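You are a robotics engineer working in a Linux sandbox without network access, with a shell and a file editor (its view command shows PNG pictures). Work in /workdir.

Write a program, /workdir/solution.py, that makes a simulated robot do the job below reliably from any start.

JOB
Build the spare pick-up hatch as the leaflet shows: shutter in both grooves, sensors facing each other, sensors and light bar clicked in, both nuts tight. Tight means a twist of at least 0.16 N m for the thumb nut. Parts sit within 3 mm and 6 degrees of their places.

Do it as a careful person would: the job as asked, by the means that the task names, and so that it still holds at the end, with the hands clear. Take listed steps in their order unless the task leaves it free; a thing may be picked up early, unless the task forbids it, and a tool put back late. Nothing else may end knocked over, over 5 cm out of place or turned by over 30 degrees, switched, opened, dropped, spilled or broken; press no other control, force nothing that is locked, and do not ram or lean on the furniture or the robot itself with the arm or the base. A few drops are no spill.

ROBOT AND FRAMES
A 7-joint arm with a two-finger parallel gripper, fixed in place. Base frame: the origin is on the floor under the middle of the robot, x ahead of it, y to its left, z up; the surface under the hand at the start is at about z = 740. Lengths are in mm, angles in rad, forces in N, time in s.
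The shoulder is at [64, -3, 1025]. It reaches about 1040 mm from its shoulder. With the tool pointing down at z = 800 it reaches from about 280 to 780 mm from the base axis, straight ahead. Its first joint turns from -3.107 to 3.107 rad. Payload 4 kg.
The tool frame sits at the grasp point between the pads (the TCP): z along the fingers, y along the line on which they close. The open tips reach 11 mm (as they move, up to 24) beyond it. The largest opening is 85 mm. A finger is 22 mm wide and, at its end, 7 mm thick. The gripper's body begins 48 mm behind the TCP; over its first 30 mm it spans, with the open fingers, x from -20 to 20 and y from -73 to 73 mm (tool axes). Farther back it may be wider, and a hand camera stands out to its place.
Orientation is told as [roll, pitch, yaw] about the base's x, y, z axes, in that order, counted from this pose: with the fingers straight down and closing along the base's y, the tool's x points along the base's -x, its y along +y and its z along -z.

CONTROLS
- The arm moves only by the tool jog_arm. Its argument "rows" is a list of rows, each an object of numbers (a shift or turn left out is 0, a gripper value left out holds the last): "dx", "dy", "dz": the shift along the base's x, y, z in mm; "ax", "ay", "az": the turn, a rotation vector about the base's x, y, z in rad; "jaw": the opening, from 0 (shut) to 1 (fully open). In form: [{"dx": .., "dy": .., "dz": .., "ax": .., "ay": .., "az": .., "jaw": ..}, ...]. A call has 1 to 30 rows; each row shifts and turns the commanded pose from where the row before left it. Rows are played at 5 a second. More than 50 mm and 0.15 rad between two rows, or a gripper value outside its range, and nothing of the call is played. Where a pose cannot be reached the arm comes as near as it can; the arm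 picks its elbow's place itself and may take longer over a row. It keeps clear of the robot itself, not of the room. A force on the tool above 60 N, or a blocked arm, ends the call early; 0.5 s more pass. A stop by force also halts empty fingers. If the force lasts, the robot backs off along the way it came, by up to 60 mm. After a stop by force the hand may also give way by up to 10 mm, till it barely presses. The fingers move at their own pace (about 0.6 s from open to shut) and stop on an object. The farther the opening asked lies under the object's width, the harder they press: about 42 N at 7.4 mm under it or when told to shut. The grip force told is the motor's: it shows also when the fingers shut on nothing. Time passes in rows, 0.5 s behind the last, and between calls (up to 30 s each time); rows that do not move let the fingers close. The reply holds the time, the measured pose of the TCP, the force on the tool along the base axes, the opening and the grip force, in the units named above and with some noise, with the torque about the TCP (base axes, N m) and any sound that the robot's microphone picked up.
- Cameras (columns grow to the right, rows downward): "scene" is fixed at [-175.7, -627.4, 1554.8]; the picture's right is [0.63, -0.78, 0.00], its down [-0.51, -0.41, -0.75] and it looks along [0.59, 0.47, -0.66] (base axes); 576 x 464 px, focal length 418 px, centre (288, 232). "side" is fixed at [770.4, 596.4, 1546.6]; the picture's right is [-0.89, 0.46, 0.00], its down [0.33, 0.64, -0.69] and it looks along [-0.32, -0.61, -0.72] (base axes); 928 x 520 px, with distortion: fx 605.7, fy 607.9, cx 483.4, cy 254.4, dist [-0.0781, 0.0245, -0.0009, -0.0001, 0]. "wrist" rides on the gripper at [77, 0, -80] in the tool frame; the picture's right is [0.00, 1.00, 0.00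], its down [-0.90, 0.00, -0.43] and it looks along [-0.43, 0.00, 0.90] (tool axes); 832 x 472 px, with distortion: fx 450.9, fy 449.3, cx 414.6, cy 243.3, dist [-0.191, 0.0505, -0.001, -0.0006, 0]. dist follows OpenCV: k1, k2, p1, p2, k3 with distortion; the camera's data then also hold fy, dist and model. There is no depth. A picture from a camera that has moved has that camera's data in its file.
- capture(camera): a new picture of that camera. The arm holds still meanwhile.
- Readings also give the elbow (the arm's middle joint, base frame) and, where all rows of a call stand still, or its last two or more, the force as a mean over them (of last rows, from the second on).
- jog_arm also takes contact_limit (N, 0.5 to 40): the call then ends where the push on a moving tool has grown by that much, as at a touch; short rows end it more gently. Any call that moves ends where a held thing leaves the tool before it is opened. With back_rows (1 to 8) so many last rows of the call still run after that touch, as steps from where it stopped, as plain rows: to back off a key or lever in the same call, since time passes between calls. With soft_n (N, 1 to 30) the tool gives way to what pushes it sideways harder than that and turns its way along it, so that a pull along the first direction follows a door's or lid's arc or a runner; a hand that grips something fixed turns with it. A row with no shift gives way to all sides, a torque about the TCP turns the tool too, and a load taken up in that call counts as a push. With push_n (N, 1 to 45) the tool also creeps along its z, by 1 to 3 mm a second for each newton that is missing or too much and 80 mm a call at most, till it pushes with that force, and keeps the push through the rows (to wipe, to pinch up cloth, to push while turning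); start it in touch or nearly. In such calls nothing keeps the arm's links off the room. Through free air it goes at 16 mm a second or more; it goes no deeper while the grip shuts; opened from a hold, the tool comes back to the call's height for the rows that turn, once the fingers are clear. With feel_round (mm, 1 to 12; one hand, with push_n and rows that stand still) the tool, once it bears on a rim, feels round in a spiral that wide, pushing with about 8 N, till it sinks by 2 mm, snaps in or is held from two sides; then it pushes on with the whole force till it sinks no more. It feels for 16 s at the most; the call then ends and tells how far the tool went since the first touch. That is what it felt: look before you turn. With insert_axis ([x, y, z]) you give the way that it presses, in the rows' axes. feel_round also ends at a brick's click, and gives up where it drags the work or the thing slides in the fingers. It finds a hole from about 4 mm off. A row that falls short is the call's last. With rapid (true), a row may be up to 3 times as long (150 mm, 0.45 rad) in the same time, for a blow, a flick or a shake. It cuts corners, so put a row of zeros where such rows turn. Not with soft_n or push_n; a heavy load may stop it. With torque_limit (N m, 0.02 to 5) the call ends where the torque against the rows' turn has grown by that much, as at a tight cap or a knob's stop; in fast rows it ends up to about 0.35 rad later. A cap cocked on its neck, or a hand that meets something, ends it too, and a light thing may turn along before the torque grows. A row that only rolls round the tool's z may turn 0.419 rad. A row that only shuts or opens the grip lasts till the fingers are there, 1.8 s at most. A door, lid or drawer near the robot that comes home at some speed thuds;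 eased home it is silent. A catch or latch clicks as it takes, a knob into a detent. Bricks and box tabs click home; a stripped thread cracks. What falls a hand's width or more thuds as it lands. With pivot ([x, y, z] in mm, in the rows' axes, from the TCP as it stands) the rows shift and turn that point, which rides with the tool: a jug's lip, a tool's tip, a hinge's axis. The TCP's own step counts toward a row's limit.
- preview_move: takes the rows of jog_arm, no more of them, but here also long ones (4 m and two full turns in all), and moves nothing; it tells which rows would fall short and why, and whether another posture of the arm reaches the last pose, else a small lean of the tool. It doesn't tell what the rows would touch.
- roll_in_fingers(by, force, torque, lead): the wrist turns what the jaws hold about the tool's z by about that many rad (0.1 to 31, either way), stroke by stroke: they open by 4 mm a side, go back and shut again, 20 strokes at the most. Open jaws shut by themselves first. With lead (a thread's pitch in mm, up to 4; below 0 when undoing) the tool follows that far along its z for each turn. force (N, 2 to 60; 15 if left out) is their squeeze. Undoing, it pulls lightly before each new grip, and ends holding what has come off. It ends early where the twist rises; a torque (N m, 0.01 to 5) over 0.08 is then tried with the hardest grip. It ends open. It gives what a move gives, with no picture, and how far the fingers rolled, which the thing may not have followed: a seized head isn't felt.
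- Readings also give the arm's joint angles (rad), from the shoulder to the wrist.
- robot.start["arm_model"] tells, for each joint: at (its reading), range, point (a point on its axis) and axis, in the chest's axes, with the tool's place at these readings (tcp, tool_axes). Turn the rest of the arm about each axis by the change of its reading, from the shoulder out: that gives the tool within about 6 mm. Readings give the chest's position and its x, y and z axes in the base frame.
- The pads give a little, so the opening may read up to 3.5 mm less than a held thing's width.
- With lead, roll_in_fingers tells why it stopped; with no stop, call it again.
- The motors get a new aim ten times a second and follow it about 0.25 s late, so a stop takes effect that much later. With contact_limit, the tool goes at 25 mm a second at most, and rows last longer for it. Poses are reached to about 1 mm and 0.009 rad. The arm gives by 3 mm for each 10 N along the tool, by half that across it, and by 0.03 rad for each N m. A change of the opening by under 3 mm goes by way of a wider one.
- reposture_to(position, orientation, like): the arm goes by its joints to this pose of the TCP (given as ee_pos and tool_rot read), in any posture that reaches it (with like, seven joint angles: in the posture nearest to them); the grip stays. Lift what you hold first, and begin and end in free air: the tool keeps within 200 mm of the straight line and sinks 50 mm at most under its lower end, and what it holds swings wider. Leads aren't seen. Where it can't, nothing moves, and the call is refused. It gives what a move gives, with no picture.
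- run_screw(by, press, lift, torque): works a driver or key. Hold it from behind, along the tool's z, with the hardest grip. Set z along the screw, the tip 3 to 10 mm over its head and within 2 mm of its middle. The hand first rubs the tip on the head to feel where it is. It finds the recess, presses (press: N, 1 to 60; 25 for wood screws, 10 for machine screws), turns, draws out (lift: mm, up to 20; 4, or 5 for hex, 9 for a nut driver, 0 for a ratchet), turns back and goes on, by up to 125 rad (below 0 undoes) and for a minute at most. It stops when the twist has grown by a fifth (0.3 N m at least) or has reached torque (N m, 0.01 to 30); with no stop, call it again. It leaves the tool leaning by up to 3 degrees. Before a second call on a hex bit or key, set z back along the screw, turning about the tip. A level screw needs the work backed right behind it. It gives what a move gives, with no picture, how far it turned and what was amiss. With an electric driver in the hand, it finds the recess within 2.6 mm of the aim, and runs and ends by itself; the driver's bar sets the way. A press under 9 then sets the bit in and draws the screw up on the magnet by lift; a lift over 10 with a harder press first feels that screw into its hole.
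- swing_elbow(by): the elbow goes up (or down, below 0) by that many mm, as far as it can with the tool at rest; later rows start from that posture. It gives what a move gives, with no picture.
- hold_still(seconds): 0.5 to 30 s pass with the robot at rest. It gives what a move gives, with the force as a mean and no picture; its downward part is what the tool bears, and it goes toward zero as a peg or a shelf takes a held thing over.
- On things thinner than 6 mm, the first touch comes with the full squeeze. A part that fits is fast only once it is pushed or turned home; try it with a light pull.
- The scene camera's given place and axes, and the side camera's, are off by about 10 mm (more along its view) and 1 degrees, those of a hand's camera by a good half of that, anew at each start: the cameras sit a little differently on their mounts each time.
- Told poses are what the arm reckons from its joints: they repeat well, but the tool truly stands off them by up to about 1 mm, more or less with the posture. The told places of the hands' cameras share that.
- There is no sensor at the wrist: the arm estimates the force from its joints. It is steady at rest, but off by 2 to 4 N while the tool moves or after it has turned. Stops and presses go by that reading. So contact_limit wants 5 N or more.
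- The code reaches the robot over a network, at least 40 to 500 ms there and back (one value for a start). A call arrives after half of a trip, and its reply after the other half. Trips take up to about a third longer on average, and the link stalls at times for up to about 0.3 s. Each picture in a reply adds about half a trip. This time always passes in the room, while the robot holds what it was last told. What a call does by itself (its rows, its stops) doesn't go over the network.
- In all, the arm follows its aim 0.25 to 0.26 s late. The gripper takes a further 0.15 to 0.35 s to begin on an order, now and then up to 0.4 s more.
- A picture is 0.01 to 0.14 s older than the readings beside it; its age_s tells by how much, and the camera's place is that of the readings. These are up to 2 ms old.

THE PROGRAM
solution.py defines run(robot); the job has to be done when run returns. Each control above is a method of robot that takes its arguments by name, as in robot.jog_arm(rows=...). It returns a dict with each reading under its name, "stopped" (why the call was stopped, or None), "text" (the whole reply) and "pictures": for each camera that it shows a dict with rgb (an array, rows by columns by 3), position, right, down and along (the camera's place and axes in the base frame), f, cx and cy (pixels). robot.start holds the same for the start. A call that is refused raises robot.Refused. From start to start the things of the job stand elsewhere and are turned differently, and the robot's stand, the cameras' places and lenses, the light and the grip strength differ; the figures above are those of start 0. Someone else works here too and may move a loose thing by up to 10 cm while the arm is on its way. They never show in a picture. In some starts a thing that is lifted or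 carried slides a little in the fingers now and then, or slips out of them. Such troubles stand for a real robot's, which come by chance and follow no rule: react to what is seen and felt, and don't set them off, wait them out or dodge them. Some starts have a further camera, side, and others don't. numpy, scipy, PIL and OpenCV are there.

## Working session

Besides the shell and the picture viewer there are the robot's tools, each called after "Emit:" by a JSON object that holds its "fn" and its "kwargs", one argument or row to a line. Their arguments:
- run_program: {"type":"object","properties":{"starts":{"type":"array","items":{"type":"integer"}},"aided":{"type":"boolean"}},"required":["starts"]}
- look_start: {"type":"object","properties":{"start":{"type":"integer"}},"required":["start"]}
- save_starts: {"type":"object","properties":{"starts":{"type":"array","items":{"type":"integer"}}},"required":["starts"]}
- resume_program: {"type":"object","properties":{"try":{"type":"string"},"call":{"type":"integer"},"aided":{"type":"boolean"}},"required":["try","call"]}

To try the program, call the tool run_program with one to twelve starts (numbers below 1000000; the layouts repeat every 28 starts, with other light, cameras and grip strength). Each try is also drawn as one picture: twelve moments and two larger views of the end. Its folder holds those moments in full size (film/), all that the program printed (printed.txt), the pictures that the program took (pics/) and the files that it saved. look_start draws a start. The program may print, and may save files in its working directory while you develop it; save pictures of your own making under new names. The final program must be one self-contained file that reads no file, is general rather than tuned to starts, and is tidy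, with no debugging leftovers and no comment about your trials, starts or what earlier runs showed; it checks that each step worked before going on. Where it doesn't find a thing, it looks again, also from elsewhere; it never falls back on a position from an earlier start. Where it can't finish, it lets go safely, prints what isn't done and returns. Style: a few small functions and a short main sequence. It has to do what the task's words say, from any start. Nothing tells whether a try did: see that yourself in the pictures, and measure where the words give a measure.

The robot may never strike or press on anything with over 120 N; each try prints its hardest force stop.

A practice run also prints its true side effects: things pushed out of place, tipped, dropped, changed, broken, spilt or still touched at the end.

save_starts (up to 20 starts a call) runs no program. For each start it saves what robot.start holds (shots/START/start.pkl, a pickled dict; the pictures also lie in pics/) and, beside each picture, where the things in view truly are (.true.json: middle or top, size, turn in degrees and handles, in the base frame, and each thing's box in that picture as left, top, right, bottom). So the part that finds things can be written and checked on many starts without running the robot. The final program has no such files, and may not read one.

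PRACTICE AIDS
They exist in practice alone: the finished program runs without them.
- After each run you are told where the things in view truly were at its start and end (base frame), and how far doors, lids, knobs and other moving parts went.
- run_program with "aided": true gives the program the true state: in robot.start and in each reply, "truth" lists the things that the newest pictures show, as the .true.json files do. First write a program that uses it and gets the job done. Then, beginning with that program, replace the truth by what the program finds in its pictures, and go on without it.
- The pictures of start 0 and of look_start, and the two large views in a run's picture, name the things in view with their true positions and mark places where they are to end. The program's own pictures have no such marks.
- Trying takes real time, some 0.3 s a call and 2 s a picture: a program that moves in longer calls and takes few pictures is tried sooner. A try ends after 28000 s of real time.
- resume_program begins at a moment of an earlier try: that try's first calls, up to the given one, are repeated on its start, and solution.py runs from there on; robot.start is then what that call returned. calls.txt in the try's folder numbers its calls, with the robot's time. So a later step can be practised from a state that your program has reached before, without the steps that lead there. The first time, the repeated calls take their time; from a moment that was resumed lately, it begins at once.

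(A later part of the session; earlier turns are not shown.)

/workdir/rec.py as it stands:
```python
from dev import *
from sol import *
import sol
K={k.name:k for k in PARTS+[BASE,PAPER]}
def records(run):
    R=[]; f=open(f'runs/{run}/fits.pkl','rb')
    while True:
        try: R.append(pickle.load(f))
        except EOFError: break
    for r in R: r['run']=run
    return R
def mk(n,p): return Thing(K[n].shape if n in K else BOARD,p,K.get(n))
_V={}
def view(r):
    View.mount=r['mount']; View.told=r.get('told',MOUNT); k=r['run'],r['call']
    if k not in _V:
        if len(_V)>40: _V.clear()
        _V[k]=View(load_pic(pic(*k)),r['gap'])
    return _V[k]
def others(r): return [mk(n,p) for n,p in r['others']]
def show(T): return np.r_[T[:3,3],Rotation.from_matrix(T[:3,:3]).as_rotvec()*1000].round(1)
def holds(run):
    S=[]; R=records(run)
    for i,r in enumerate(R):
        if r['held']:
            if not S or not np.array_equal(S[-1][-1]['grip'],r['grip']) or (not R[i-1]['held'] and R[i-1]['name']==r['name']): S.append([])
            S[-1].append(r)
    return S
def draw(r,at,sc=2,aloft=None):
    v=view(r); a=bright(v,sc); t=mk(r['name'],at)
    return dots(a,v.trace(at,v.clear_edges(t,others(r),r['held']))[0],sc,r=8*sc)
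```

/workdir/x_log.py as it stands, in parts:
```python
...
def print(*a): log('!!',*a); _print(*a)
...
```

Emit:
{"fn": "run_program", "kwargs": {
  "starts": [516,517,518,519,520,521,522,523,524,525,526,527],
  "aided": false
}}

```text
start 516: the program ran to its end; ended at 1703 s after 579 calls; force stops 0; side effects: none; picture: runs/043_start516/film.png
truly, at the start (base frame, mm): hatch sill middle [517.0, 324.0, 839.0], turned -129.0 degrees; door guide middle [228.0, 569.0, 832.0], turned -99.0 degrees; cup rail middle [674.0, 259.0, 747.0], turned -23.0 degrees; door guide middle [312.0, 541.0, 832.0], turned -119.0 degrees; cup rail middle [845.0, 111.0, 747.0], turned 51.0 degrees; bay grid middle [745.0, 8.0, 746.0], turned 114.0 degrees; shutter pane middle [290.0, 616.0, 828.0], turned -19.0 degrees; head bar middle [658.0, 153.0, 751.0], turned 47.0 degrees; beam sender middle [363.0, 405.0, 756.0], turned 95.0 degrees; beam receiver middle [202.0, 432.0, 756.0], turned 109.0 degrees; thumb nut middle [257.0, 374.0, 746.0], turned 49.0 degrees; thumb nut middle [542.0, 535.0, 746.0], turned 70.0 degrees; light bar middle [755.0, 169.0, 748.0], turned 39.0 degrees; parts board middle [280.0, 584.0, 761.0], turned -19.0 degrees
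truly, at the end (base frame, mm): hatch sill middle [486.0, 303.0, 839.0], turned -137.0 degrees; door guide middle [632.0, 353.0, 833.0], turned -137.0 degrees; cup rail middle [406.0, 254.0, 760.0], turned -137.0 degrees; door guide middle [429.0, 161.0, 833.0], turned 43.0 degrees; cup rail middle [540.0, 380.0, 760.0], turned 43.0 degrees; bay grid middle [473.0, 317.0, 759.0], turned -137.0 degrees; shutter pane middle [531.0, 257.0, 829.0], turned 44.0 degrees; head bar middle [531.0, 257.0, 924.0], turned 43.0 degrees; beam sender middle [567.0, 405.0, 769.0], turned -137.0 degrees; beam receiver middle [380.0, 228.0, 769.0], turned -137.0 degrees; thumb nut middle [634.0, 354.0, 937.0], turned 173.0 degrees; thumb nut middle [426.0, 158.0, 937.0], turned -162.0 degrees; light bar middle [531.0, 257.0, 940.0], turned 43.0 degrees
bay grid: stopped in row 2: the held thing left the tool; the commanded pose is now the measured one
bay grid: stopped in row 12: the held thing left the tool; the commanded pose is now the measured one
cup rail: stopped in row 1: the held thing left the tool; the commanded pose is now the measured one
cup rail: stopped in row 3: the held thing left the tool; the commanded pose is now the measured one
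cup rail: the arm did not get where it was sent
cup rail: the fingers missed it
The hatch is built.

start 517: the program ran to its end; ended at 940 s after 286 calls; force stops 0; side effects: none; picture: runs/043_start517/film.png
truly, at the start (base frame, mm): hatch sill middle [449.0, -68.0, 839.0], turned -89.0 degrees; door guide middle [422.0, 284.0, 832.0], turned -162.0 degrees; cup rail middle [571.0, -404.0, 747.0], turned 87.0 degrees; door guide middle [435.0, 196.0, 832.0], turned 178.0 degrees; cup rail middle [624.0, -499.0, 747.0], turned 16.0 degrees; bay grid middle [356.0, -431.0, 746.0], turned 124.0 degrees; shutter pane middle [492.0, 249.0, 828.0], turned -82.0 degrees; head bar middle [427.0, -321.0, 751.0], turned -178.0 degrees; beam sender middle [655.0, 186.0, 756.0], turned -88.0 degrees; beam receiver middle [284.0, 181.0, 756.0], turned -69.0 degrees; thumb nut middle [321.0, 264.0, 746.0], turned 32.0 degrees; thumb nut middle [308.0, 90.0, 746.0], turned 175.0 degrees; light bar middle [626.0, -5.0, 748.0], turned -122.0 degrees; parts board middle [459.0, 245.0, 761.0], turned -82.0 degrees
truly, at the end (base frame, mm): hatch sill middle [449.0, -68.0, 839.0], turned -89.0 degrees; door guide middle [511.0, 74.0, 833.0], turned -89.0 degrees; cup rail middle [429.0, 23.0, 760.0], turned 92.0 degrees; door guide middle [517.0, -207.0, 833.0], turned 92.0 degrees; cup rail middle [434.0, -161.0, 760.0], turned 92.0 degrees; bay grid middle [431.0, -68.0, 759.0], turned 92.0 degrees; shutter pane middle [514.0, -67.0, 829.0], turned 91.0 degrees; head bar middle [515.0, -66.0, 924.0], turned 91.0 degrees; beam sender middle [428.0, 60.0, 769.0], turned -89.0 degrees; beam receiver middle [434.0, -197.0, 769.0], turned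 -88.0 degrees; thumb nut middle [518.0, -209.0, 937.0], turned 48.0 degrees; thumb nut middle [511.0, 77.0, 937.0], turned -73.0 degrees; light bar middle [515.0, -66.0, 940.0], turned 91.0 degrees
The hatch is built.

start 518: the program ran to its end; ended at 977 s after 327 calls; force stops 0; side effects: none; picture: runs/043_start518/film.png
truly, at the start (base frame, mm): hatch sill middle [451.0, 358.0, 839.0], turned -144.0 degrees; door guide middle [151.0, 664.0, 832.0], turned -133.0 degrees; cup rail middle [864.0, 137.0, 747.0], turned 93.0 degrees; door guide middle [205.0, 593.0, 832.0], turned -153.0 degrees; cup rail middle [762.0, 243.0, 747.0], turned -51.0 degrees; bay grid middle [606.0, 1.0, 746.0], turned -50.0 degrees; shutter pane middle [229.0, 668.0, 828.0], turned -53.0 degrees; head bar middle [568.0, 198.0, 751.0], turned -130.0 degrees; beam sender middle [280.0, 420.0, 756.0], turned -40.0 degrees; beam receiver middle [302.0, 195.0, 756.0], turned -45.0 degrees; thumb nut middle [222.0, 342.0, 746.0], turned -45.0 degrees; thumb nut middle [205.0, 434.0, 746.0], turned 21.0 degrees; light bar middle [758.0, 81.0, 748.0], turned -45.0 degrees
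truly, at the end (base frame, mm): hatch sill middle [451.0, 358.0, 839.0], turned -144.0 degrees; door guide middle [376.0, 224.0, 833.0], turned 36.0 degrees; cup rail middle [516.0, 427.0, 760.0], turned -144.0 degrees; door guide middle [602.0, 388.0, 833.0], turned -144.0 degrees; cup rail middle [366.0, 319.0, 760.0], turned 36.0 degrees; bay grid middle [441.0, 373.0, 759.0], turned 36.0 degrees; shutter pane middle [489.0, 306.0, 829.0], turned -144.0 degrees; head bar middle [489.0, 306.0, 924.0], turned -145.0 degrees; beam sender middle [544.0, 448.0, 769.0], turned -144.0 degrees; beam receiver middle [336.0, 298.0, 769.0], turned -144.0 degrees; thumb nut middle [605.0, 389.0, 937.0], turned 52.0 degrees; thumb nut middle [372.0, 222.0, 937.0], turned 128.0 degrees; light bar middle [489.0, 306.0, 940.0], turned 36.0 degrees
The hatch is built.

start 519: the program ran to its end; ended at 1160 s after 379 calls; force stops 0; side effects: none; picture: runs/043_start519/film.png
truly, at the start (base frame, mm): hatch sill middle [432.0, -159.0, 839.0], turned 84.0 degrees; door guide middle [594.0, 255.0, 832.0], turned 177.0 degrees; cup rail middle [517.0, -610.0, 747.0], turned -93.0 degrees; door guide middle [575.0, 168.0, 832.0], turned 157.0 degrees; cup rail middle [513.0, -451.0, 747.0], turned 59.0 degrees; bay grid middle [349.0, -531.0, 746.0], turned 95.0 degrees; shutter pane middle [647.0, 197.0, 828.0], turned -103.0 degrees; head bar middle [574.0, -163.0, 751.0], turned 90.0 degrees; beam sender middle [295.0, -25.0, 756.0], turned -140.0 degrees; beam receiver middle [475.0, 58.0, 756.0], turned 77.0 degrees; thumb nut middle [380.0, 218.0, 746.0], turned -13.0 degrees; thumb nut middle [319.0, 177.0, 746.0], turned -144.0 degrees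; light bar middle [429.0, -377.0, 748.0], turned 6.0 degrees; parts board middle [615.0, 205.0, 761.0], turned -103.0 degrees
truly, at the end (base frame, mm): hatch sill middle [432.0, -159.0, 839.0], turned 84.0 degrees; door guide middle [352.0, -293.0, 833.0], turned 84.0 degrees; cup rail middle [459.0, -70.0, 760.0], turned 84.0 degrees; door guide middle [382.0, -14.0, 833.0], turned -95.0 degrees; cup rail middle [440.0, -254.0, 760.0], turned 84.0 degrees; bay grid middle [449.0, -162.0, 759.0], turned 84.0 degrees; shutter pane middle [368.0, -154.0, 829.0], turned 84.0 degrees; head bar middle [368.0, -154.0, 924.0], turned 84.0 degrees; beam sender middle [437.0, -289.0, 769.0], turned 84.0 degrees; beam receiver middle [463.0, -34.0, 769.0], turned 84.0 degrees; thumb nut middle [352.0, -295.0, 937.0], turned 137.0 degrees; thumb nut middle [382.0, -11.0, 937.0], turned -75.0 degrees; light bar middle [368.0, -154.0, 940.0], turned -96.0 degrees
bay grid: stopped in row 15: the held thing left the tool; the commanded pose is now the measured one
bay grid: stopped in row 4: the held thing left the tool; the commanded pose is now the measured one
thumb nut: the fingers missed it
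The hatch is built.

start 520: the program ran to its end; ended at 876 s after 278 calls; force stops 0; side effects: none; picture: runs/043_start520/film.png
truly, at the start (base frame, mm): hatch sill middle [579.0, -71.0, 839.0], turned -6.0 degrees; door guide middle [592.0, 307.0, 832.0], turned -155.0 degrees; cup rail middle [417.0, -216.0, 747.0], turned 82.0 degrees; door guide middle [616.0, 221.0, 832.0], turned -175.0 degrees; cup rail middle [720.0, -419.0, 747.0], turned 0.0 degrees; bay grid middle [425.0, -455.0, 746.0], turned 107.0 degrees; shutter pane middle [666.0, 280.0, 828.0], turned -75.0 degrees; head bar middle [537.0, -271.0, 751.0], turned 2.0 degrees; beam sender middle [791.0, 47.0, 756.0], turned -48.0 degrees; beam receiver middle [372.0, -7.0, 756.0], turned 79.0 degrees; thumb nut middle [488.0, 101.0, 746.0], turned 75.0 degrees; thumb nut middle [437.0, 133.0, 746.0], turned 16.0 degrees; light bar middle [612.0, -413.0, 748.0], turned 91.0 degrees
truly, at the end (base frame, mm): hatch sill middle [579.0, -71.0, 839.0], turned -6.0 degrees; door guide middle [725.0, -21.0, 833.0], turned 175.0 degrees; cup rail middle [485.0, -78.0, 760.0], turned -6.0 degrees; door guide middle [447.0, 8.0, 833.0], turned -6.0 degrees; cup rail middle [669.0, -98.0, 760.0], turned -6.0 degrees; bay grid middle [577.0, -88.0, 759.0], turned 174.0 degrees; shutter pane middle [586.0, -7.0, 829.0], turned 174.0 degrees; head bar middle [586.0, -6.0, 924.0], turned -6.0 degrees; beam sender middle [450.0, -75.0, 769.0], turned -7.0 degrees; beam receiver middle [705.0, -102.0, 769.0], turned -7.0 degrees; thumb nut middle [444.0, 9.0, 937.0], turned 178.0 degrees; thumb nut middle [729.0, -21.0, 937.0], turned 107.0 degrees; light bar middle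 [586.0, -6.0, 940.0], turned 174.0 degrees; parts board middle [634.0, 272.0, 761.0], turned -75.0 degrees
The hatch is built.

start 521: the program ran to its end; ended at 837 s after 307 calls; force stops 0; side effects: none; picture: runs/043_start521/film.png
truly, at the start (base frame, mm): hatch sill middle [491.0, 341.0, 839.0], turned -139.0 degrees; door guide middle [260.0, 601.0, 832.0], turned -100.0 degrees; cup rail middle [496.0, 135.0, 747.0], turned 147.0 degrees; door guide middle [343.0, 569.0, 832.0], turned -120.0 degrees; cup rail middle [794.0, 160.0, 747.0], turned 61.0 degrees; bay grid middle [725.0, 8.0, 746.0], turned 139.0 degrees; shutter pane middle [324.0, 645.0, 828.0], turned -20.0 degrees; head bar middle [645.0, 140.0, 751.0], turned 42.0 degrees; beam sender middle [282.0, 344.0, 756.0], turned 78.0 degrees; beam receiver middle [177.0, 441.0, 756.0], turned -49.0 degrees; thumb nut middle [199.0, 377.0, 746.0], turned -90.0 degrees; thumb nut middle [248.0, 474.0, 746.0], turned 87.0 degrees; light bar middle [691.0, -80.0, 748.0], turned -55.0 degrees
truly, at the end (base frame, mm): hatch sill middle [480.0, 330.0, 839.0], turned -143.0 degrees; door guide middle [630.0, 362.0, 833.0], turned -142.0 degrees; cup rail middle [542.0, 399.0, 760.0], turned -143.0 degrees; door guide middle [425.0, 337.0, 845.0], turned 122.0 degrees; cup rail middle [395.0, 289.0, 760.0], turned -143.0 degrees; bay grid middle [469.0, 345.0, 759.0], turned -143.0 degrees; shutter pane middle [324.0, 645.0, 828.0], turned -20.0 degrees; head bar middle [645.0, 140.0, 751.0], turned 42.0 degrees; beam sender middle [571.0, 422.0, 769.0], turned -143.0 degrees; beam receiver middle [366.0, 266.0, 769.0], turned -143.0 degrees; thumb nut middle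 [199.0, 377.0, 746.0], turned -90.0 degrees; thumb nut middle [248.0, 474.0, 746.0], turned 87.0 degrees; light bar middle [691.0, -80.0, 748.0], turned -55.0 degrees
bay grid: stopped in row 1: the held thing left the tool; the commanded pose is now the measured one
sender: it is not where it was seen
door guide: stopped in row 1: the held thing left the tool; the commanded pose is now the measured one
Stopped: no door guide is to be seen. Not built in: door guide, shutter, head bar, thumb nut, thumb nut, light bar

start 522: the program ran to its end; ended at 2340 s after 755 calls; force stops 0; side effects: none; picture: runs/043_start522/film.png
truly, at the start (base frame, mm): hatch sill middle [417.0, 290.0, 839.0], turned -133.0 degrees; door guide middle [219.0, 510.0, 832.0], turned -108.0 degrees; cup rail middle [577.0, 190.0, 747.0], turned 169.0 degrees; door guide middle [297.0, 469.0, 832.0], turned -128.0 degrees; cup rail middle [872.0, -46.0, 747.0], turned 34.0 degrees; bay grid middle [699.0, -43.0, 746.0], turned 166.0 degrees; shutter pane middle [288.0, 546.0, 828.0], turned -28.0 degrees; head bar middle [602.0, 67.0, 751.0], turned 38.0 degrees; beam sender middle [450.0, 546.0, 756.0], turned 25.0 degrees; beam receiver middle [113.0, 482.0, 756.0], turned -74.0 degrees; thumb nut middle [497.0, 124.0, 746.0], turned -99.0 degrees; thumb nut middle [189.0, 410.0, 746.0], turned -156.0 degrees; light bar middle [770.0, -144.0, 748.0], turned -117.0 degrees
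truly, at the end (base frame, mm): hatch sill middle [417.0, 290.0, 839.0], turned -133.0 degrees; door guide middle [368.0, 143.0, 833.0], turned 49.0 degrees; cup rail middle [465.0, 370.0, 760.0], turned -133.0 degrees; door guide middle [560.0, 349.0, 833.0], turned -133.0 degrees; cup rail middle [341.0, 235.0, 760.0], turned 47.0 degrees; bay grid middle [404.0, 302.0, 759.0], turned -133.0 degrees; shutter pane middle [464.0, 247.0, 829.0], turned -133.0 degrees; head bar middle [464.0, 245.0, 924.0], turned 47.0 degrees; beam sender middle [491.0, 396.0, 769.0], turned -133.0 degrees; beam receiver middle [316.0, 208.0, 769.0], turned -134.0 degrees; thumb nut middle [366.0, 141.0, 937.0], turned 76.0 degrees; thumb nut middle [562.0, 350.0, 937.0], turned -83.0 degrees; light bar middle [464.0, 245.0, 940.0], turned -133.0 degrees
cup rail: stopped in row 24: the held thing left the tool; the commanded pose is now the measured one
cup rail: stopped in row 1: the held thing left the tool; the commanded pose is now the measured one
cup rail: no grip leads to its place
cup rail: stopped in row 1: the held thing left the tool; the commanded pose is now the measured one
cup rail: the arm did not get where it was sent
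The hatch is built.

start 523: the program ran to its end; ended at 1399 s after 413 calls; force stops 0; side effects: none; picture: runs/043_start523/film.png
truly, at the start (base frame, mm): hatch sill middle [433.0, 226.0, 839.0], turned 146.0 degrees; door guide middle [257.0, 576.0, 832.0], turned -106.0 degrees; cup rail middle [607.0, 379.0, 747.0], turned -174.0 degrees; door guide middle [337.0, 536.0, 832.0], turned -126.0 degrees; cup rail middle [690.0, -20.0, 747.0], turned 39.0 degrees; bay grid middle [794.0, -109.0, 746.0], turned 156.0 degrees; shutter pane middle [325.0, 613.0, 828.0], turned -26.0 degrees; head bar middle [626.0, 114.0, 751.0], turned 45.0 degrees; beam sender middle [242.0, 355.0, 756.0], turned 40.0 degrees; beam receiver middle [90.0, 413.0, 756.0], turned -22.0 degrees; thumb nut middle [317.0, 131.0, 746.0], turned -87.0 degrees; thumb nut middle [465.0, 481.0, 746.0], turned -71.0 degrees; light bar middle [594.0, -78.0, 748.0], turned 80.0 degrees
truly, at the end (base frame, mm): hatch sill middle [433.0, 226.0, 839.0], turned 146.0 degrees; door guide middle [513.0, 94.0, 833.0], turned 146.0 degrees; cup rail middle [520.0, 189.0, 760.0], turned 147.0 degrees; door guide middle [280.0, 249.0, 833.0], turned -34.0 degrees; cup rail middle [366.0, 291.0, 760.0], turned 147.0 degrees; bay grid middle [443.0, 240.0, 759.0], turned 146.0 degrees; shutter pane middle [396.0, 171.0, 829.0], turned 146.0 degrees; head bar middle [397.0, 172.0, 924.0], turned -34.0 degrees; beam sender middle [550.0, 169.0, 769.0], turned 146.0 degrees; beam receiver middle [336.0, 312.0, 769.0], turned 146.0 degrees; thumb nut middle [516.0, 92.0, 937.0], turned 170.0 degrees; thumb nut middle [278.0, 251.0, 937.0], turned 55.0 degrees; light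 bar middle [397.0, 172.0, 940.0], turned -34.0 degrees
bay grid: it does not go into its place
bay grid: it does not go into its place
bay grid: the fingers missed it
The hatch is built.

start 524: the program ran to its end; ended at 949 s after 311 calls; force stops 0; side effects: none; picture: runs/043_start524/film.png
truly, at the start (base frame, mm): hatch sill middle [483.0, -97.0, 839.0], turned -91.0 degrees; door guide middle [547.0, 279.0, 832.0], turned 165.0 degrees; cup rail middle [543.0, -418.0, 747.0], turned -157.0 degrees; door guide middle [510.0, 198.0, 832.0], turned 145.0 degrees; cup rail middle [494.0, -596.0, 747.0], turned 142.0 degrees; bay grid middle [390.0, -473.0, 746.0], turned -69.0 degrees; shutter pane middle [587.0, 212.0, 828.0], turned -115.0 degrees; head bar middle [417.0, -324.0, 751.0], turned -5.0 degrees; beam sender middle [322.0, -79.0, 756.0], turned -27.0 degrees; beam receiver middle [361.0, 43.0, 756.0], turned -75.0 degrees; thumb nut middle [356.0, 296.0, 746.0], turned 166.0 degrees; thumb nut middle [360.0, -14.0, 746.0], turned 147.0 degrees; light bar middle [610.0, -499.0, 748.0], turned 89.0 degrees
truly, at the end (base frame, mm): hatch sill middle [483.0, -97.0, 839.0], turned -91.0 degrees; door guide middle [544.0, -239.0, 833.0], turned 90.0 degrees; cup rail middle [466.0, -5.0, 760.0], turned -91.0 degrees; door guide middle [550.0, 42.0, 833.0], turned -91.0 degrees; cup rail middle [462.0, -189.0, 760.0], turned -91.0 degrees; bay grid middle [465.0, -97.0, 759.0], turned -92.0 degrees; shutter pane middle [547.0, -98.0, 829.0], turned 89.0 degrees; head bar middle [547.0, -99.0, 924.0], turned -91.0 degrees; beam sender middle [468.0, 32.0, 769.0], turned -91.0 degrees; beam receiver middle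 [462.0, -225.0, 769.0], turned -91.0 degrees; thumb nut middle [551.0, 44.0, 937.0], turned -130.0 degrees; thumb nut middle [544.0, -242.0, 937.0], turned -153.0 degrees; light bar middle [547.0, -99.0, 940.0], turned 89.0 degrees; hatch leaflet middle [786.0, -369.0, 873.0], turned -94.0 degrees
sender: it is not where it was seen
The hatch is built.

start 525: the program ran to its end; ended at 1138 s after 329 calls; force stops 0; side effects: none; picture: runs/043_start525/film.png
truly, at the start (base frame, mm): hatch sill middle [379.0, -47.0, 839.0], turned -107.0 degrees; door guide middle [495.0, 337.0, 832.0], turned -163.0 degrees; cup rail middle [427.0, -363.0, 747.0], turned 131.0 degrees; door guide middle [507.0, 248.0, 832.0], turned 177.0 degrees; cup rail middle [560.0, -372.0, 747.0], turned 97.0 degrees; bay grid middle [307.0, -367.0, 746.0], turned 73.0 degrees; shutter pane middle [565.0, 301.0, 828.0], turned -83.0 degrees; head bar middle [437.0, -265.0, 751.0], turned -3.0 degrees; beam sender middle [334.0, 296.0, 756.0], turned 142.0 degrees; beam receiver middle [354.0, 175.0, 756.0], turned -52.0 degrees; thumb nut middle [616.0, -3.0, 746.0], turned -77.0 degrees; thumb nut middle [544.0, 6.0, 746.0], turned 97.0 degrees; light bar middle [461.0, -498.0, 748.0], turned 47.0 degrees; hatch leaflet middle [786.0, -221.0, 873.0], turned -86.0 degrees
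truly, at the end (base frame, mm): hatch sill middle [379.0, -47.0, 839.0], turned -107.0 degrees; door guide middle [400.0, -200.0, 833.0], turned 73.0 degrees; cup rail middle [390.0, 46.0, 760.0], turned 73.0 degrees; door guide middle [482.0, 67.0, 833.0], turned -107.0 degrees; cup rail middle [335.0, -129.0, 760.0], turned 73.0 degrees; bay grid middle [362.0, -42.0, 759.0], turned -107.0 degrees; shutter pane middle [441.0, -66.0, 829.0], turned -107.0 degrees; head bar middle [441.0, -67.0, 924.0], turned 73.0 degrees; beam sender middle [400.0, 81.0, 769.0], turned -107.0 degrees; beam receiver middle [324.0, -165.0, 769.0], turned -107.0 degrees; thumb nut middle [399.0, -203.0, 937.0], turned 25.0 degrees; thumb nut middle [483.0, 70.0, 937.0], turned -113.0 degrees; light bar middle [441.0, -67.0, 940.0], turned -107.0 degrees
bay grid: the fingers missed it
The hatch is built.

start 526: the program ran to its end; ended at 992 s after 313 calls; force stops 0; side effects: none; picture: runs/043_start526/film.png
truly, at the start (base frame, mm): hatch sill middle [481.0, 251.0, 839.0], turned -111.0 degrees; door guide middle [269.0, 648.0, 832.0], turned -145.0 degrees; cup rail middle [728.0, -137.0, 747.0], turned -4.0 degrees; door guide middle [307.0, 567.0, 832.0], turned -165.0 degrees; cup rail middle [669.0, 401.0, 747.0], turned 47.0 degrees; bay grid middle [629.0, -20.0, 746.0], turned 49.0 degrees; shutter pane middle [346.0, 635.0, 828.0], turned -65.0 degrees; head bar middle [680.0, 131.0, 751.0], turned 45.0 degrees; beam sender middle [567.0, 557.0, 756.0], turned -153.0 degrees; beam receiver middle [432.0, 491.0, 756.0], turned -100.0 degrees; thumb nut middle [311.0, 360.0, 746.0], turned 176.0 degrees; thumb nut middle [156.0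, 446.0, 746.0], turned -126.0 degrees; light bar middle [821.0, 28.0, 748.0], turned -25.0 degrees
truly, at the end (base frame, mm): hatch sill middle [482.0, 251.0, 839.0], turned -111.0 degrees; door guide middle [492.0, 96.0, 833.0], turned 69.0 degrees; cup rail middle [498.0, 344.0, 760.0], turned -111.0 degrees; door guide middle [592.0, 358.0, 833.0], turned -111.0 degrees; cup rail middle [431.0, 171.0, 760.0], turned 69.0 degrees; bay grid middle [465.0, 257.0, 759.0], turned 69.0 degrees; shutter pane middle [542.0, 226.0, 829.0], turned -111.0 degrees; head bar middle [542.0, 228.0, 924.0], turned 69.0 degrees; beam sender middle [511.0, 377.0, 769.0], turned -111.0 degrees; beam receiver middle [418.0, 138.0, 769.0], turned -111.0 degrees; thumb nut middle [594.0, 361.0, 937.0], turned -99.0 degrees; thumb nut middle [490.0, 94.0, 937.0], turned -42.0 degrees; light bar middle [542.0, 228.0, 940.0], turned 69.0 degrees
light bar: stopped in row 11: the held thing left the tool; the commanded pose is now the measured one
The hatch is built.

start 527: the program ran to its end; ended at 878 s after 280 calls; force stops 0; side effects: none; picture: runs/043_start527/film.png
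truly, at the start (base frame, mm): hatch sill middle [367.0, 310.0, 839.0], turned 131.0 degrees; door guide middle [154.0, 615.0, 832.0], turned -104.0 degrees; cup rail middle [689.0, 150.0, 747.0], turned -39.0 degrees; door guide middle [235.0, 579.0, 832.0], turned -124.0 degrees; cup rail middle [621.0, 218.0, 747.0], turned -103.0 degrees; bay grid middle [756.0, 71.0, 746.0], turned -19.0 degrees; shutter pane middle [221.0, 655.0, 828.0], turned -24.0 degrees; head bar middle [506.0, 411.0, 751.0], turned 130.0 degrees; beam sender middle [439.0, 579.0, 756.0], turned -35.0 degrees; beam receiver middle [94.0, 434.0, 756.0], turned -85.0 degrees; thumb nut middle [299.0, 162.0, 746.0], turned 31.0 degrees; thumb nut middle [190.0, 297.0, 746.0], turned -171.0 degrees; light bar middle [616.0, -85.0, 748.0], turned 120.0 degrees
truly, at the end (base frame, mm): hatch sill middle [367.0, 310.0, 839.0], turned 131.0 degrees; door guide middle [226.0, 374.0, 833.0], turned -49.0 degrees; cup rail middle [440.0, 252.0, 760.0], turned -50.0 degrees; door guide middle [408.0, 162.0, 833.0], turned 132.0 degrees; cup rail middle [320.0, 392.0, 760.0], turned -49.0 degrees; bay grid middle [380.0, 322.0, 759.0], turned 131.0 degrees; shutter pane middle [317.0, 268.0, 829.0], turned -50.0 degrees; head bar middle [317.0, 268.0, 924.0], turned 131.0 degrees; beam sender middle [464.0, 224.0, 769.0], turned 131.0 degrees; beam receiver middle [297.0, 419.0, 769.0], turned 131.0 degrees; thumb nut middle [410.0, 159.0, 937.0], turned 173.0 degrees; thumb nut middle [224.0, 376.0, 937.0], turned -75.0 degrees; light bar middle [317.0, 268.0, 940.0], turned -50.0 degrees
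The hatch is built.
```

```bash
cd /workdir && md5sum solution.py runs/043_start516/solution.py && cat > t64.py <<'E'
import numpy as np
# sill, then guide, rail, guide, rail, grid, shutter, head, sender, receiver, nut, nut, light: x y z turn
D={
516:"486 303 839 -137;632 353 833 -137;406 254 760 -137;429 161 833 43;540 380 760 43;473 317 759 -137;531 257 829 44;531 257 924 43;567 405 769 -137;380 228 769 -137;634 354 937 0;426 158 937 0;531 257 940 43",
517:"449 -68 839 -89;511 74 833 -89;429 23 760 92;517 -207 833 92;434 -161 760 92;431 -68 759 92;514 -67 829 91;515 -66 924 91;428 60 769 -89;434 -197 769 -88;518 -209 937 0;511 77 937 0;515 -66 940 91",
518:"451 358 839 -144;376 224 833 36;516 427 760 -144;602 388 833 -144;366 319 760 36;441 373 759 36;489 306 829 -144;489 306 924 -145;544 448 769 -144;336 298 769 -144;605 389 937 0;372 222 937 0;489 306 940 36",
519:"432 -159 839 84;352 -293 833 84;459 -70 760 84;382 -14 833 -95;440 -254 760 84;449 -162 759 84;368 -154 829 84;368 -154 924 84;437 -289 769 84;463 -34 769 84;352 -295 937 0;382 -11 937 0;368 -154 940 -96",
520:"579 -71 839 -6;725 -21 833 175;485 -78 760 -6;447 8 833 -6;669 -98 760 -6;577 -88 759 174;586 -7 829 174;586 -6 924 -6;450 -75 769 -7;705 -102 769 -7;444 9 937 0;729 -21 937 0;586 -6 940 174",
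522:"417 290 839 -133;368 143 833 49;465 370 760 -133;560 349 833 -133;341 235 760 47;404 302 759 -133;464 247 829 -133;464 245 924 47;491 396 769 -133;316 208 769 -134;366 141 937 0;562 350 937 0;464 245 940 -133",
523:"433 226 839 146;513 94 833 146;520 189 760 147;280 249 833 -34;366 291 760 147;443 240 759 146;396 171 829 146;397 172 924 -34;550 169 769 146;336 312 769 146;516 92 937 0;278 251 937 0;397 172 940 -34",
524:"483 -97 839 -91;544 -239 833 90;466 -5 760 -91;550 42 833 -91;462 -189 760 -91;465 -97 759 -92;547 -98 829 89;547 -99 924 -91;468 32 769 -91;462 -225 769 -91;551 44 937 0;544 -242 937 0;547 -99 940 89",
525:"379 -47 839 -107;400 -200 833 73;390 46 760 73;482 67 833 -107;335 -129 760 73;362 -42 759 -107;441 -66 829 -107;441 -67 924 73;400 81 769 -107;324 -165 769 -107;399 -203 937 0;483 70 937 0;441 -67 940 -107",
526:"482 251 839 -111;492 96 833 69;498 344 760 -111;592 358 833 -111;431 171 760 69;465 257 759 69;542 226 829 -111;542 228 924 69;511 377 769 -111;418 138 769 -111;594 361 937 0;490 94 937 0;542 228 940 69",
527:"367 310 839 131;226 374 833 -49;440 252 760 -50;408 162 833 132;320 392 760 -49;380 322 759 131;317 268 829 -50;317 268 924 131;464 224 769 131;297 419 769 131;410 159 937 0;224 376 937 0;317 268 940 -50"}
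S=[(140,65,833),(92,-18,760),(140,65,833),(92,-18,760),(0,-18,759),(0,65,829),(0,65,924),(128.5,-18,769),(128.5,-18,769),(143,65,937),(143,65,937),(0,65,940)]
for k,s in D.items():
    P=np.array([r.split() for r in s.split(';')],float); a=np.radians(P[0,3]); R=np.array([[np.cos(a),np.sin(a)],[-np.sin(a),np.cos(a)]])
    L=(P[1:,:2]-P[0,:2])@R.T; e=np.linalg.norm(np.c_[abs(L[:,0]),L[:,1],P[1:,2]]-S,axis=1)
    t=(P[1:,3]-P[0,3]+90)%180-90; t[9:11]=0
    g=[(round(L[i,0]),round((P[1+i,3]-P[0,3]+90)%360-90)) for i in (0,2,7,8)]
    print(k,'worst mm',e.max().round(1),'worst deg',abs(t).max(),'guides/sensors (x,turn)',g)
E
python t64.py; python - <<'E'
import cv2,numpy as np
ims=[]
for s in range(516,528):
    a=cv2.imread(f'/workdir/runs/043_start{s}/film.png')[600:,640:]
    a=cv2.resize(a,(560,350),interpolation=cv2.INTER_AREA); cv2.putText(a,str(s),(5,30),0,1,(0,255,0),2); ims.append(a)
cv2.imwrite('/workdir/v/a.png',np.vstack([np.hstack(ims[i:i+3]) for i in range(0,12,3)]))
E
```

```text
fe8d0226b34955284ae2c910e60fe8d4  solution.py
fe8d0226b34955284ae2c910e60fe8d4  runs/043_start516/solution.py
516 worst mm 2.2 worst deg 1.0 guides/sensors (x,turn) [(-141, 0), (139, 180), (-129, 0), (129, 0)]
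517 worst mm 1.7 worst deg 1.0 guides/sensors (x,turn) [(-141, 0), (140, 181), (-128, 0), (129, 1)]
518 worst mm 1.6 worst deg 1.0 guides/sensors (x,turn) [(139, 180), (-140, 0), (-128, 0), (128, 0)]
519 worst mm 1.9 worst deg 1.0 guides/sensors (x,turn) [(-142, 0), (139, 181), (-129, 0), (128, 0)]
520 worst mm 1.4 worst deg 1.0 guides/sensors (x,turn) [(140, 181), (-140, 0), (-128, -1), (129, -1)]
522 worst mm 1.6 worst deg 2.0 guides/sensors (x,turn) [(141, 182), (-141, 0), (-128, 0), (129, -1)]
523 worst mm 1.6 worst deg 1.0 guides/sensors (x,turn) [(-140, 0), (140, 180), (-129, 0), (129, 0)]
524 worst mm 1.8 worst deg 1.0 guides/sensors (x,turn) [(141, 181), (-140, 0), (-129, 0), (128, 0)]
525 worst mm 1.3 worst deg 0.0 guides/sensors (x,turn) [(140, 180), (-139, 0), (-129, 0), (129, 0)]
526 worst mm 1.8 worst deg 0.0 guides/sensors (x,turn) [(141, 180), (-139, 0), (-128, 0), (128, 0)]
527 worst mm 1.8 worst deg 1.0 guides/sensors (x,turn) [(141, 180), (-139, 1), (-129, 0), (128, 0)]
```

View /workdir/v/a.png

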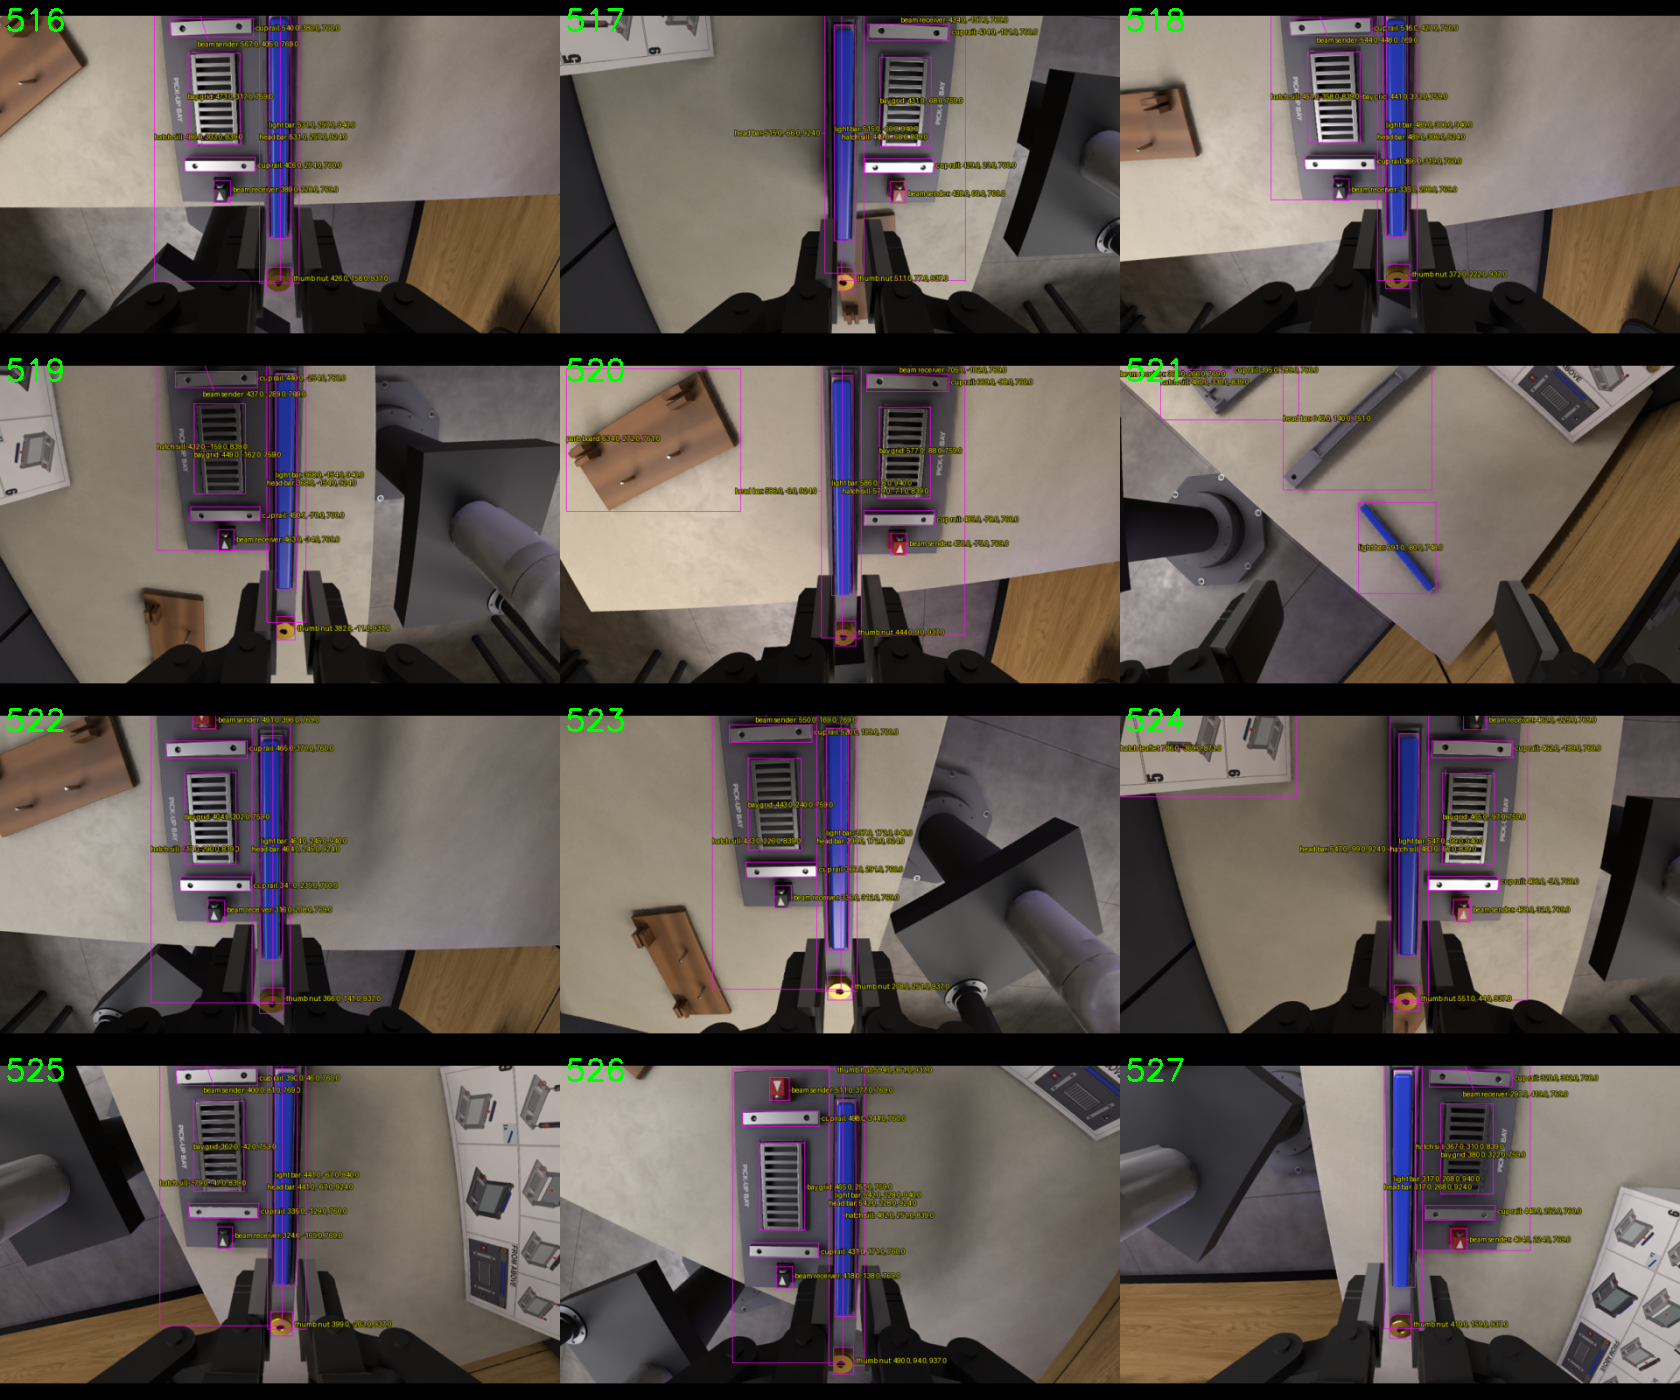

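View /workdir/runs/043_start521/film.png

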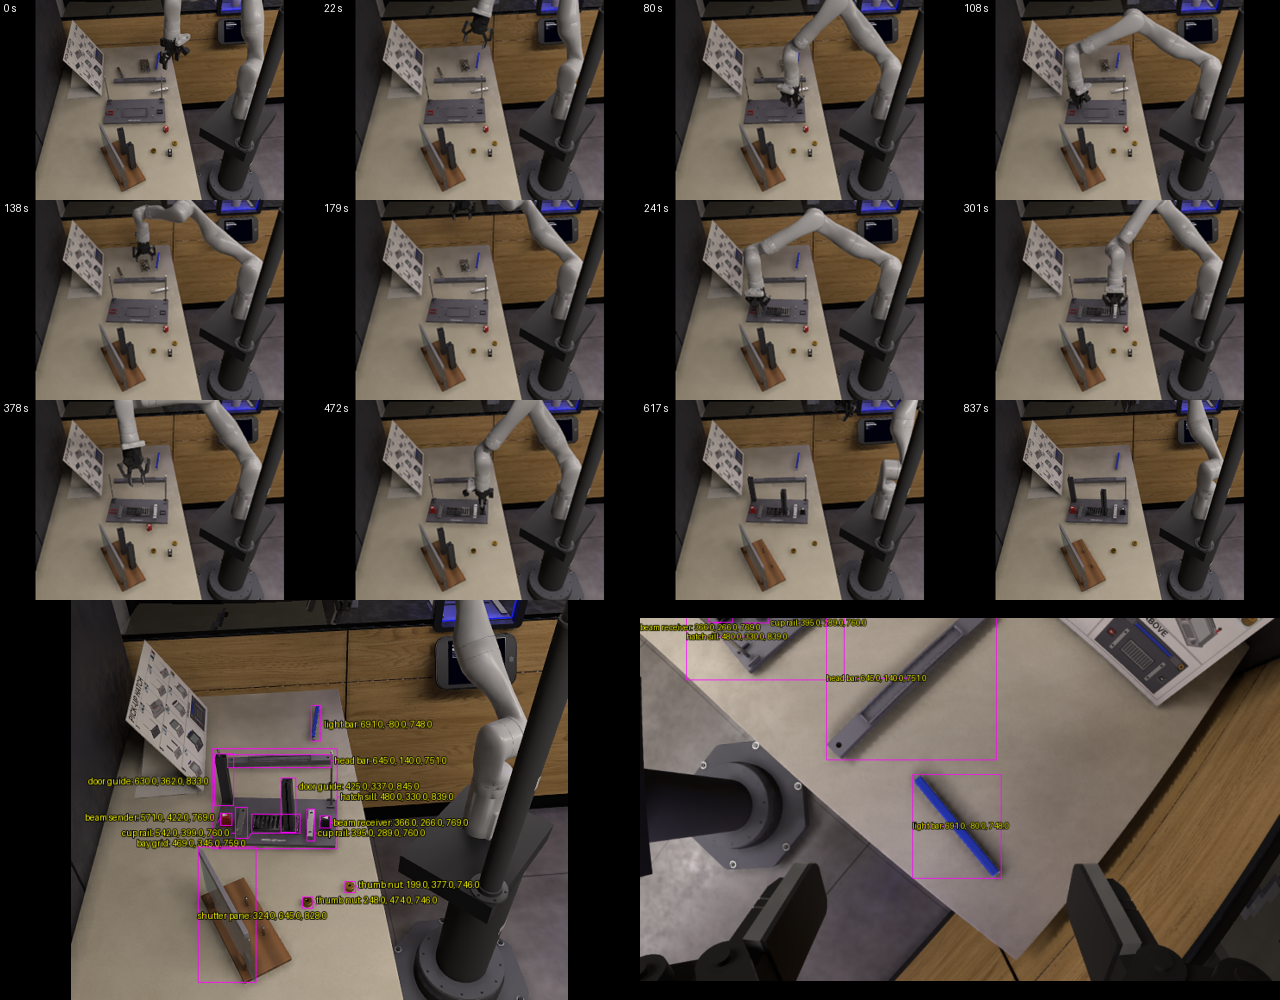

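```bash
cd /workdir && cat t45.py; awk '{printf "%s:%s:%s ",$1,$2,substr($4,1,3)}' runs/043_start521/calls.txt | cut -c1-100000 | tr ' ' '\n' | sed -n '215,262p' | tr '\n' ' '
```

```text
from rec import *
run=sys.argv[1]
C=[int(l.split()[0]) for l in open(f'runs/{run}/calls.txt') if 'capture' in l]
views=[View(load_pic(pic(run,c)),85.3) for c in C[:9]]
class B: pass
b=B(); b.table=TABLE; b.sill=None; b.things=[]
sc=load_pic(f'runs/{run}/pics/000_scene.png')
class R: start={'pictures':{'scene':sc}}
b.bearing=work_bearing(R)
View.mount=match_pads(views); print('pads',show(inv(MOUNT)@View.mount))
calibrate(views); print('cal',show(inv(MOUNT)@View.mount))
find_sill(b,views); print('sill',show(inv(MOUNT)@View.mount),show(b.sill.pose),b.table)
print('grain',[round(v.grain,1) for v in views])
pickle.dump((View.mount,b.sill.pose,b.table),open(f'cal_{run}.pkl','wb'))
table=whole_table(b,views)
for kind in [k for k in missing(Bench.__new__(Bench)) ] if 0 else []: pass
b.loose=lambda kind:[t for t in b.things if t.kind is kind]
for kind in [kind for kind in missing(b) if kind is not SHUTTER]:
    t=table.find(kind.sample(),b.things); print(kind.name,t and show(t.pose), t and round(table.support(t,ON_TABLE,b.things),2))
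    b.things+=filter(None,[t])
    if kind is GUIDES and len(b.loose(GUIDES))==2: find_board(b,views)
print([k.name for k in missing(b)])
215:524.6:jog 216:528.1:jog 217:528.5:cap 218:535.7:jog 219:539.4:jog 220:539.8:cap 221:541.8:jog 222:543.9:jog 223:544.3:cap 224:546.7:jog 225:553.8:jog 226:554.1:cap 227:556.0:jog 228:558.3:jog 229:560.7:jog 230:561.1:cap 231:563.0:jog 232:570.2:jog 233:571.4:jog 234:572.9:jog 235:575.0:jog 236:576.9:jog 237:582.8:jog 238:583.3:cap 239:586.2:jog 240:586.6:cap 241:589.6:jog 242:590.0:cap 243:613.2:jog 244:614.5:jog 245:614.9:cap 246:617.5:jog 247:617.8:cap 248:620.5:jog 249:620.9:cap 250:623.6:jog 251:624.0:cap 252:626.8:jog 253:627.3:cap 254:630.1:jog 255:630.5:cap 256:633.2:jog 257:633.6:cap 258:636.2:jog 259:636.7:cap 260:639.4:jog 261:639.8:cap 262:677.6:jog 
```

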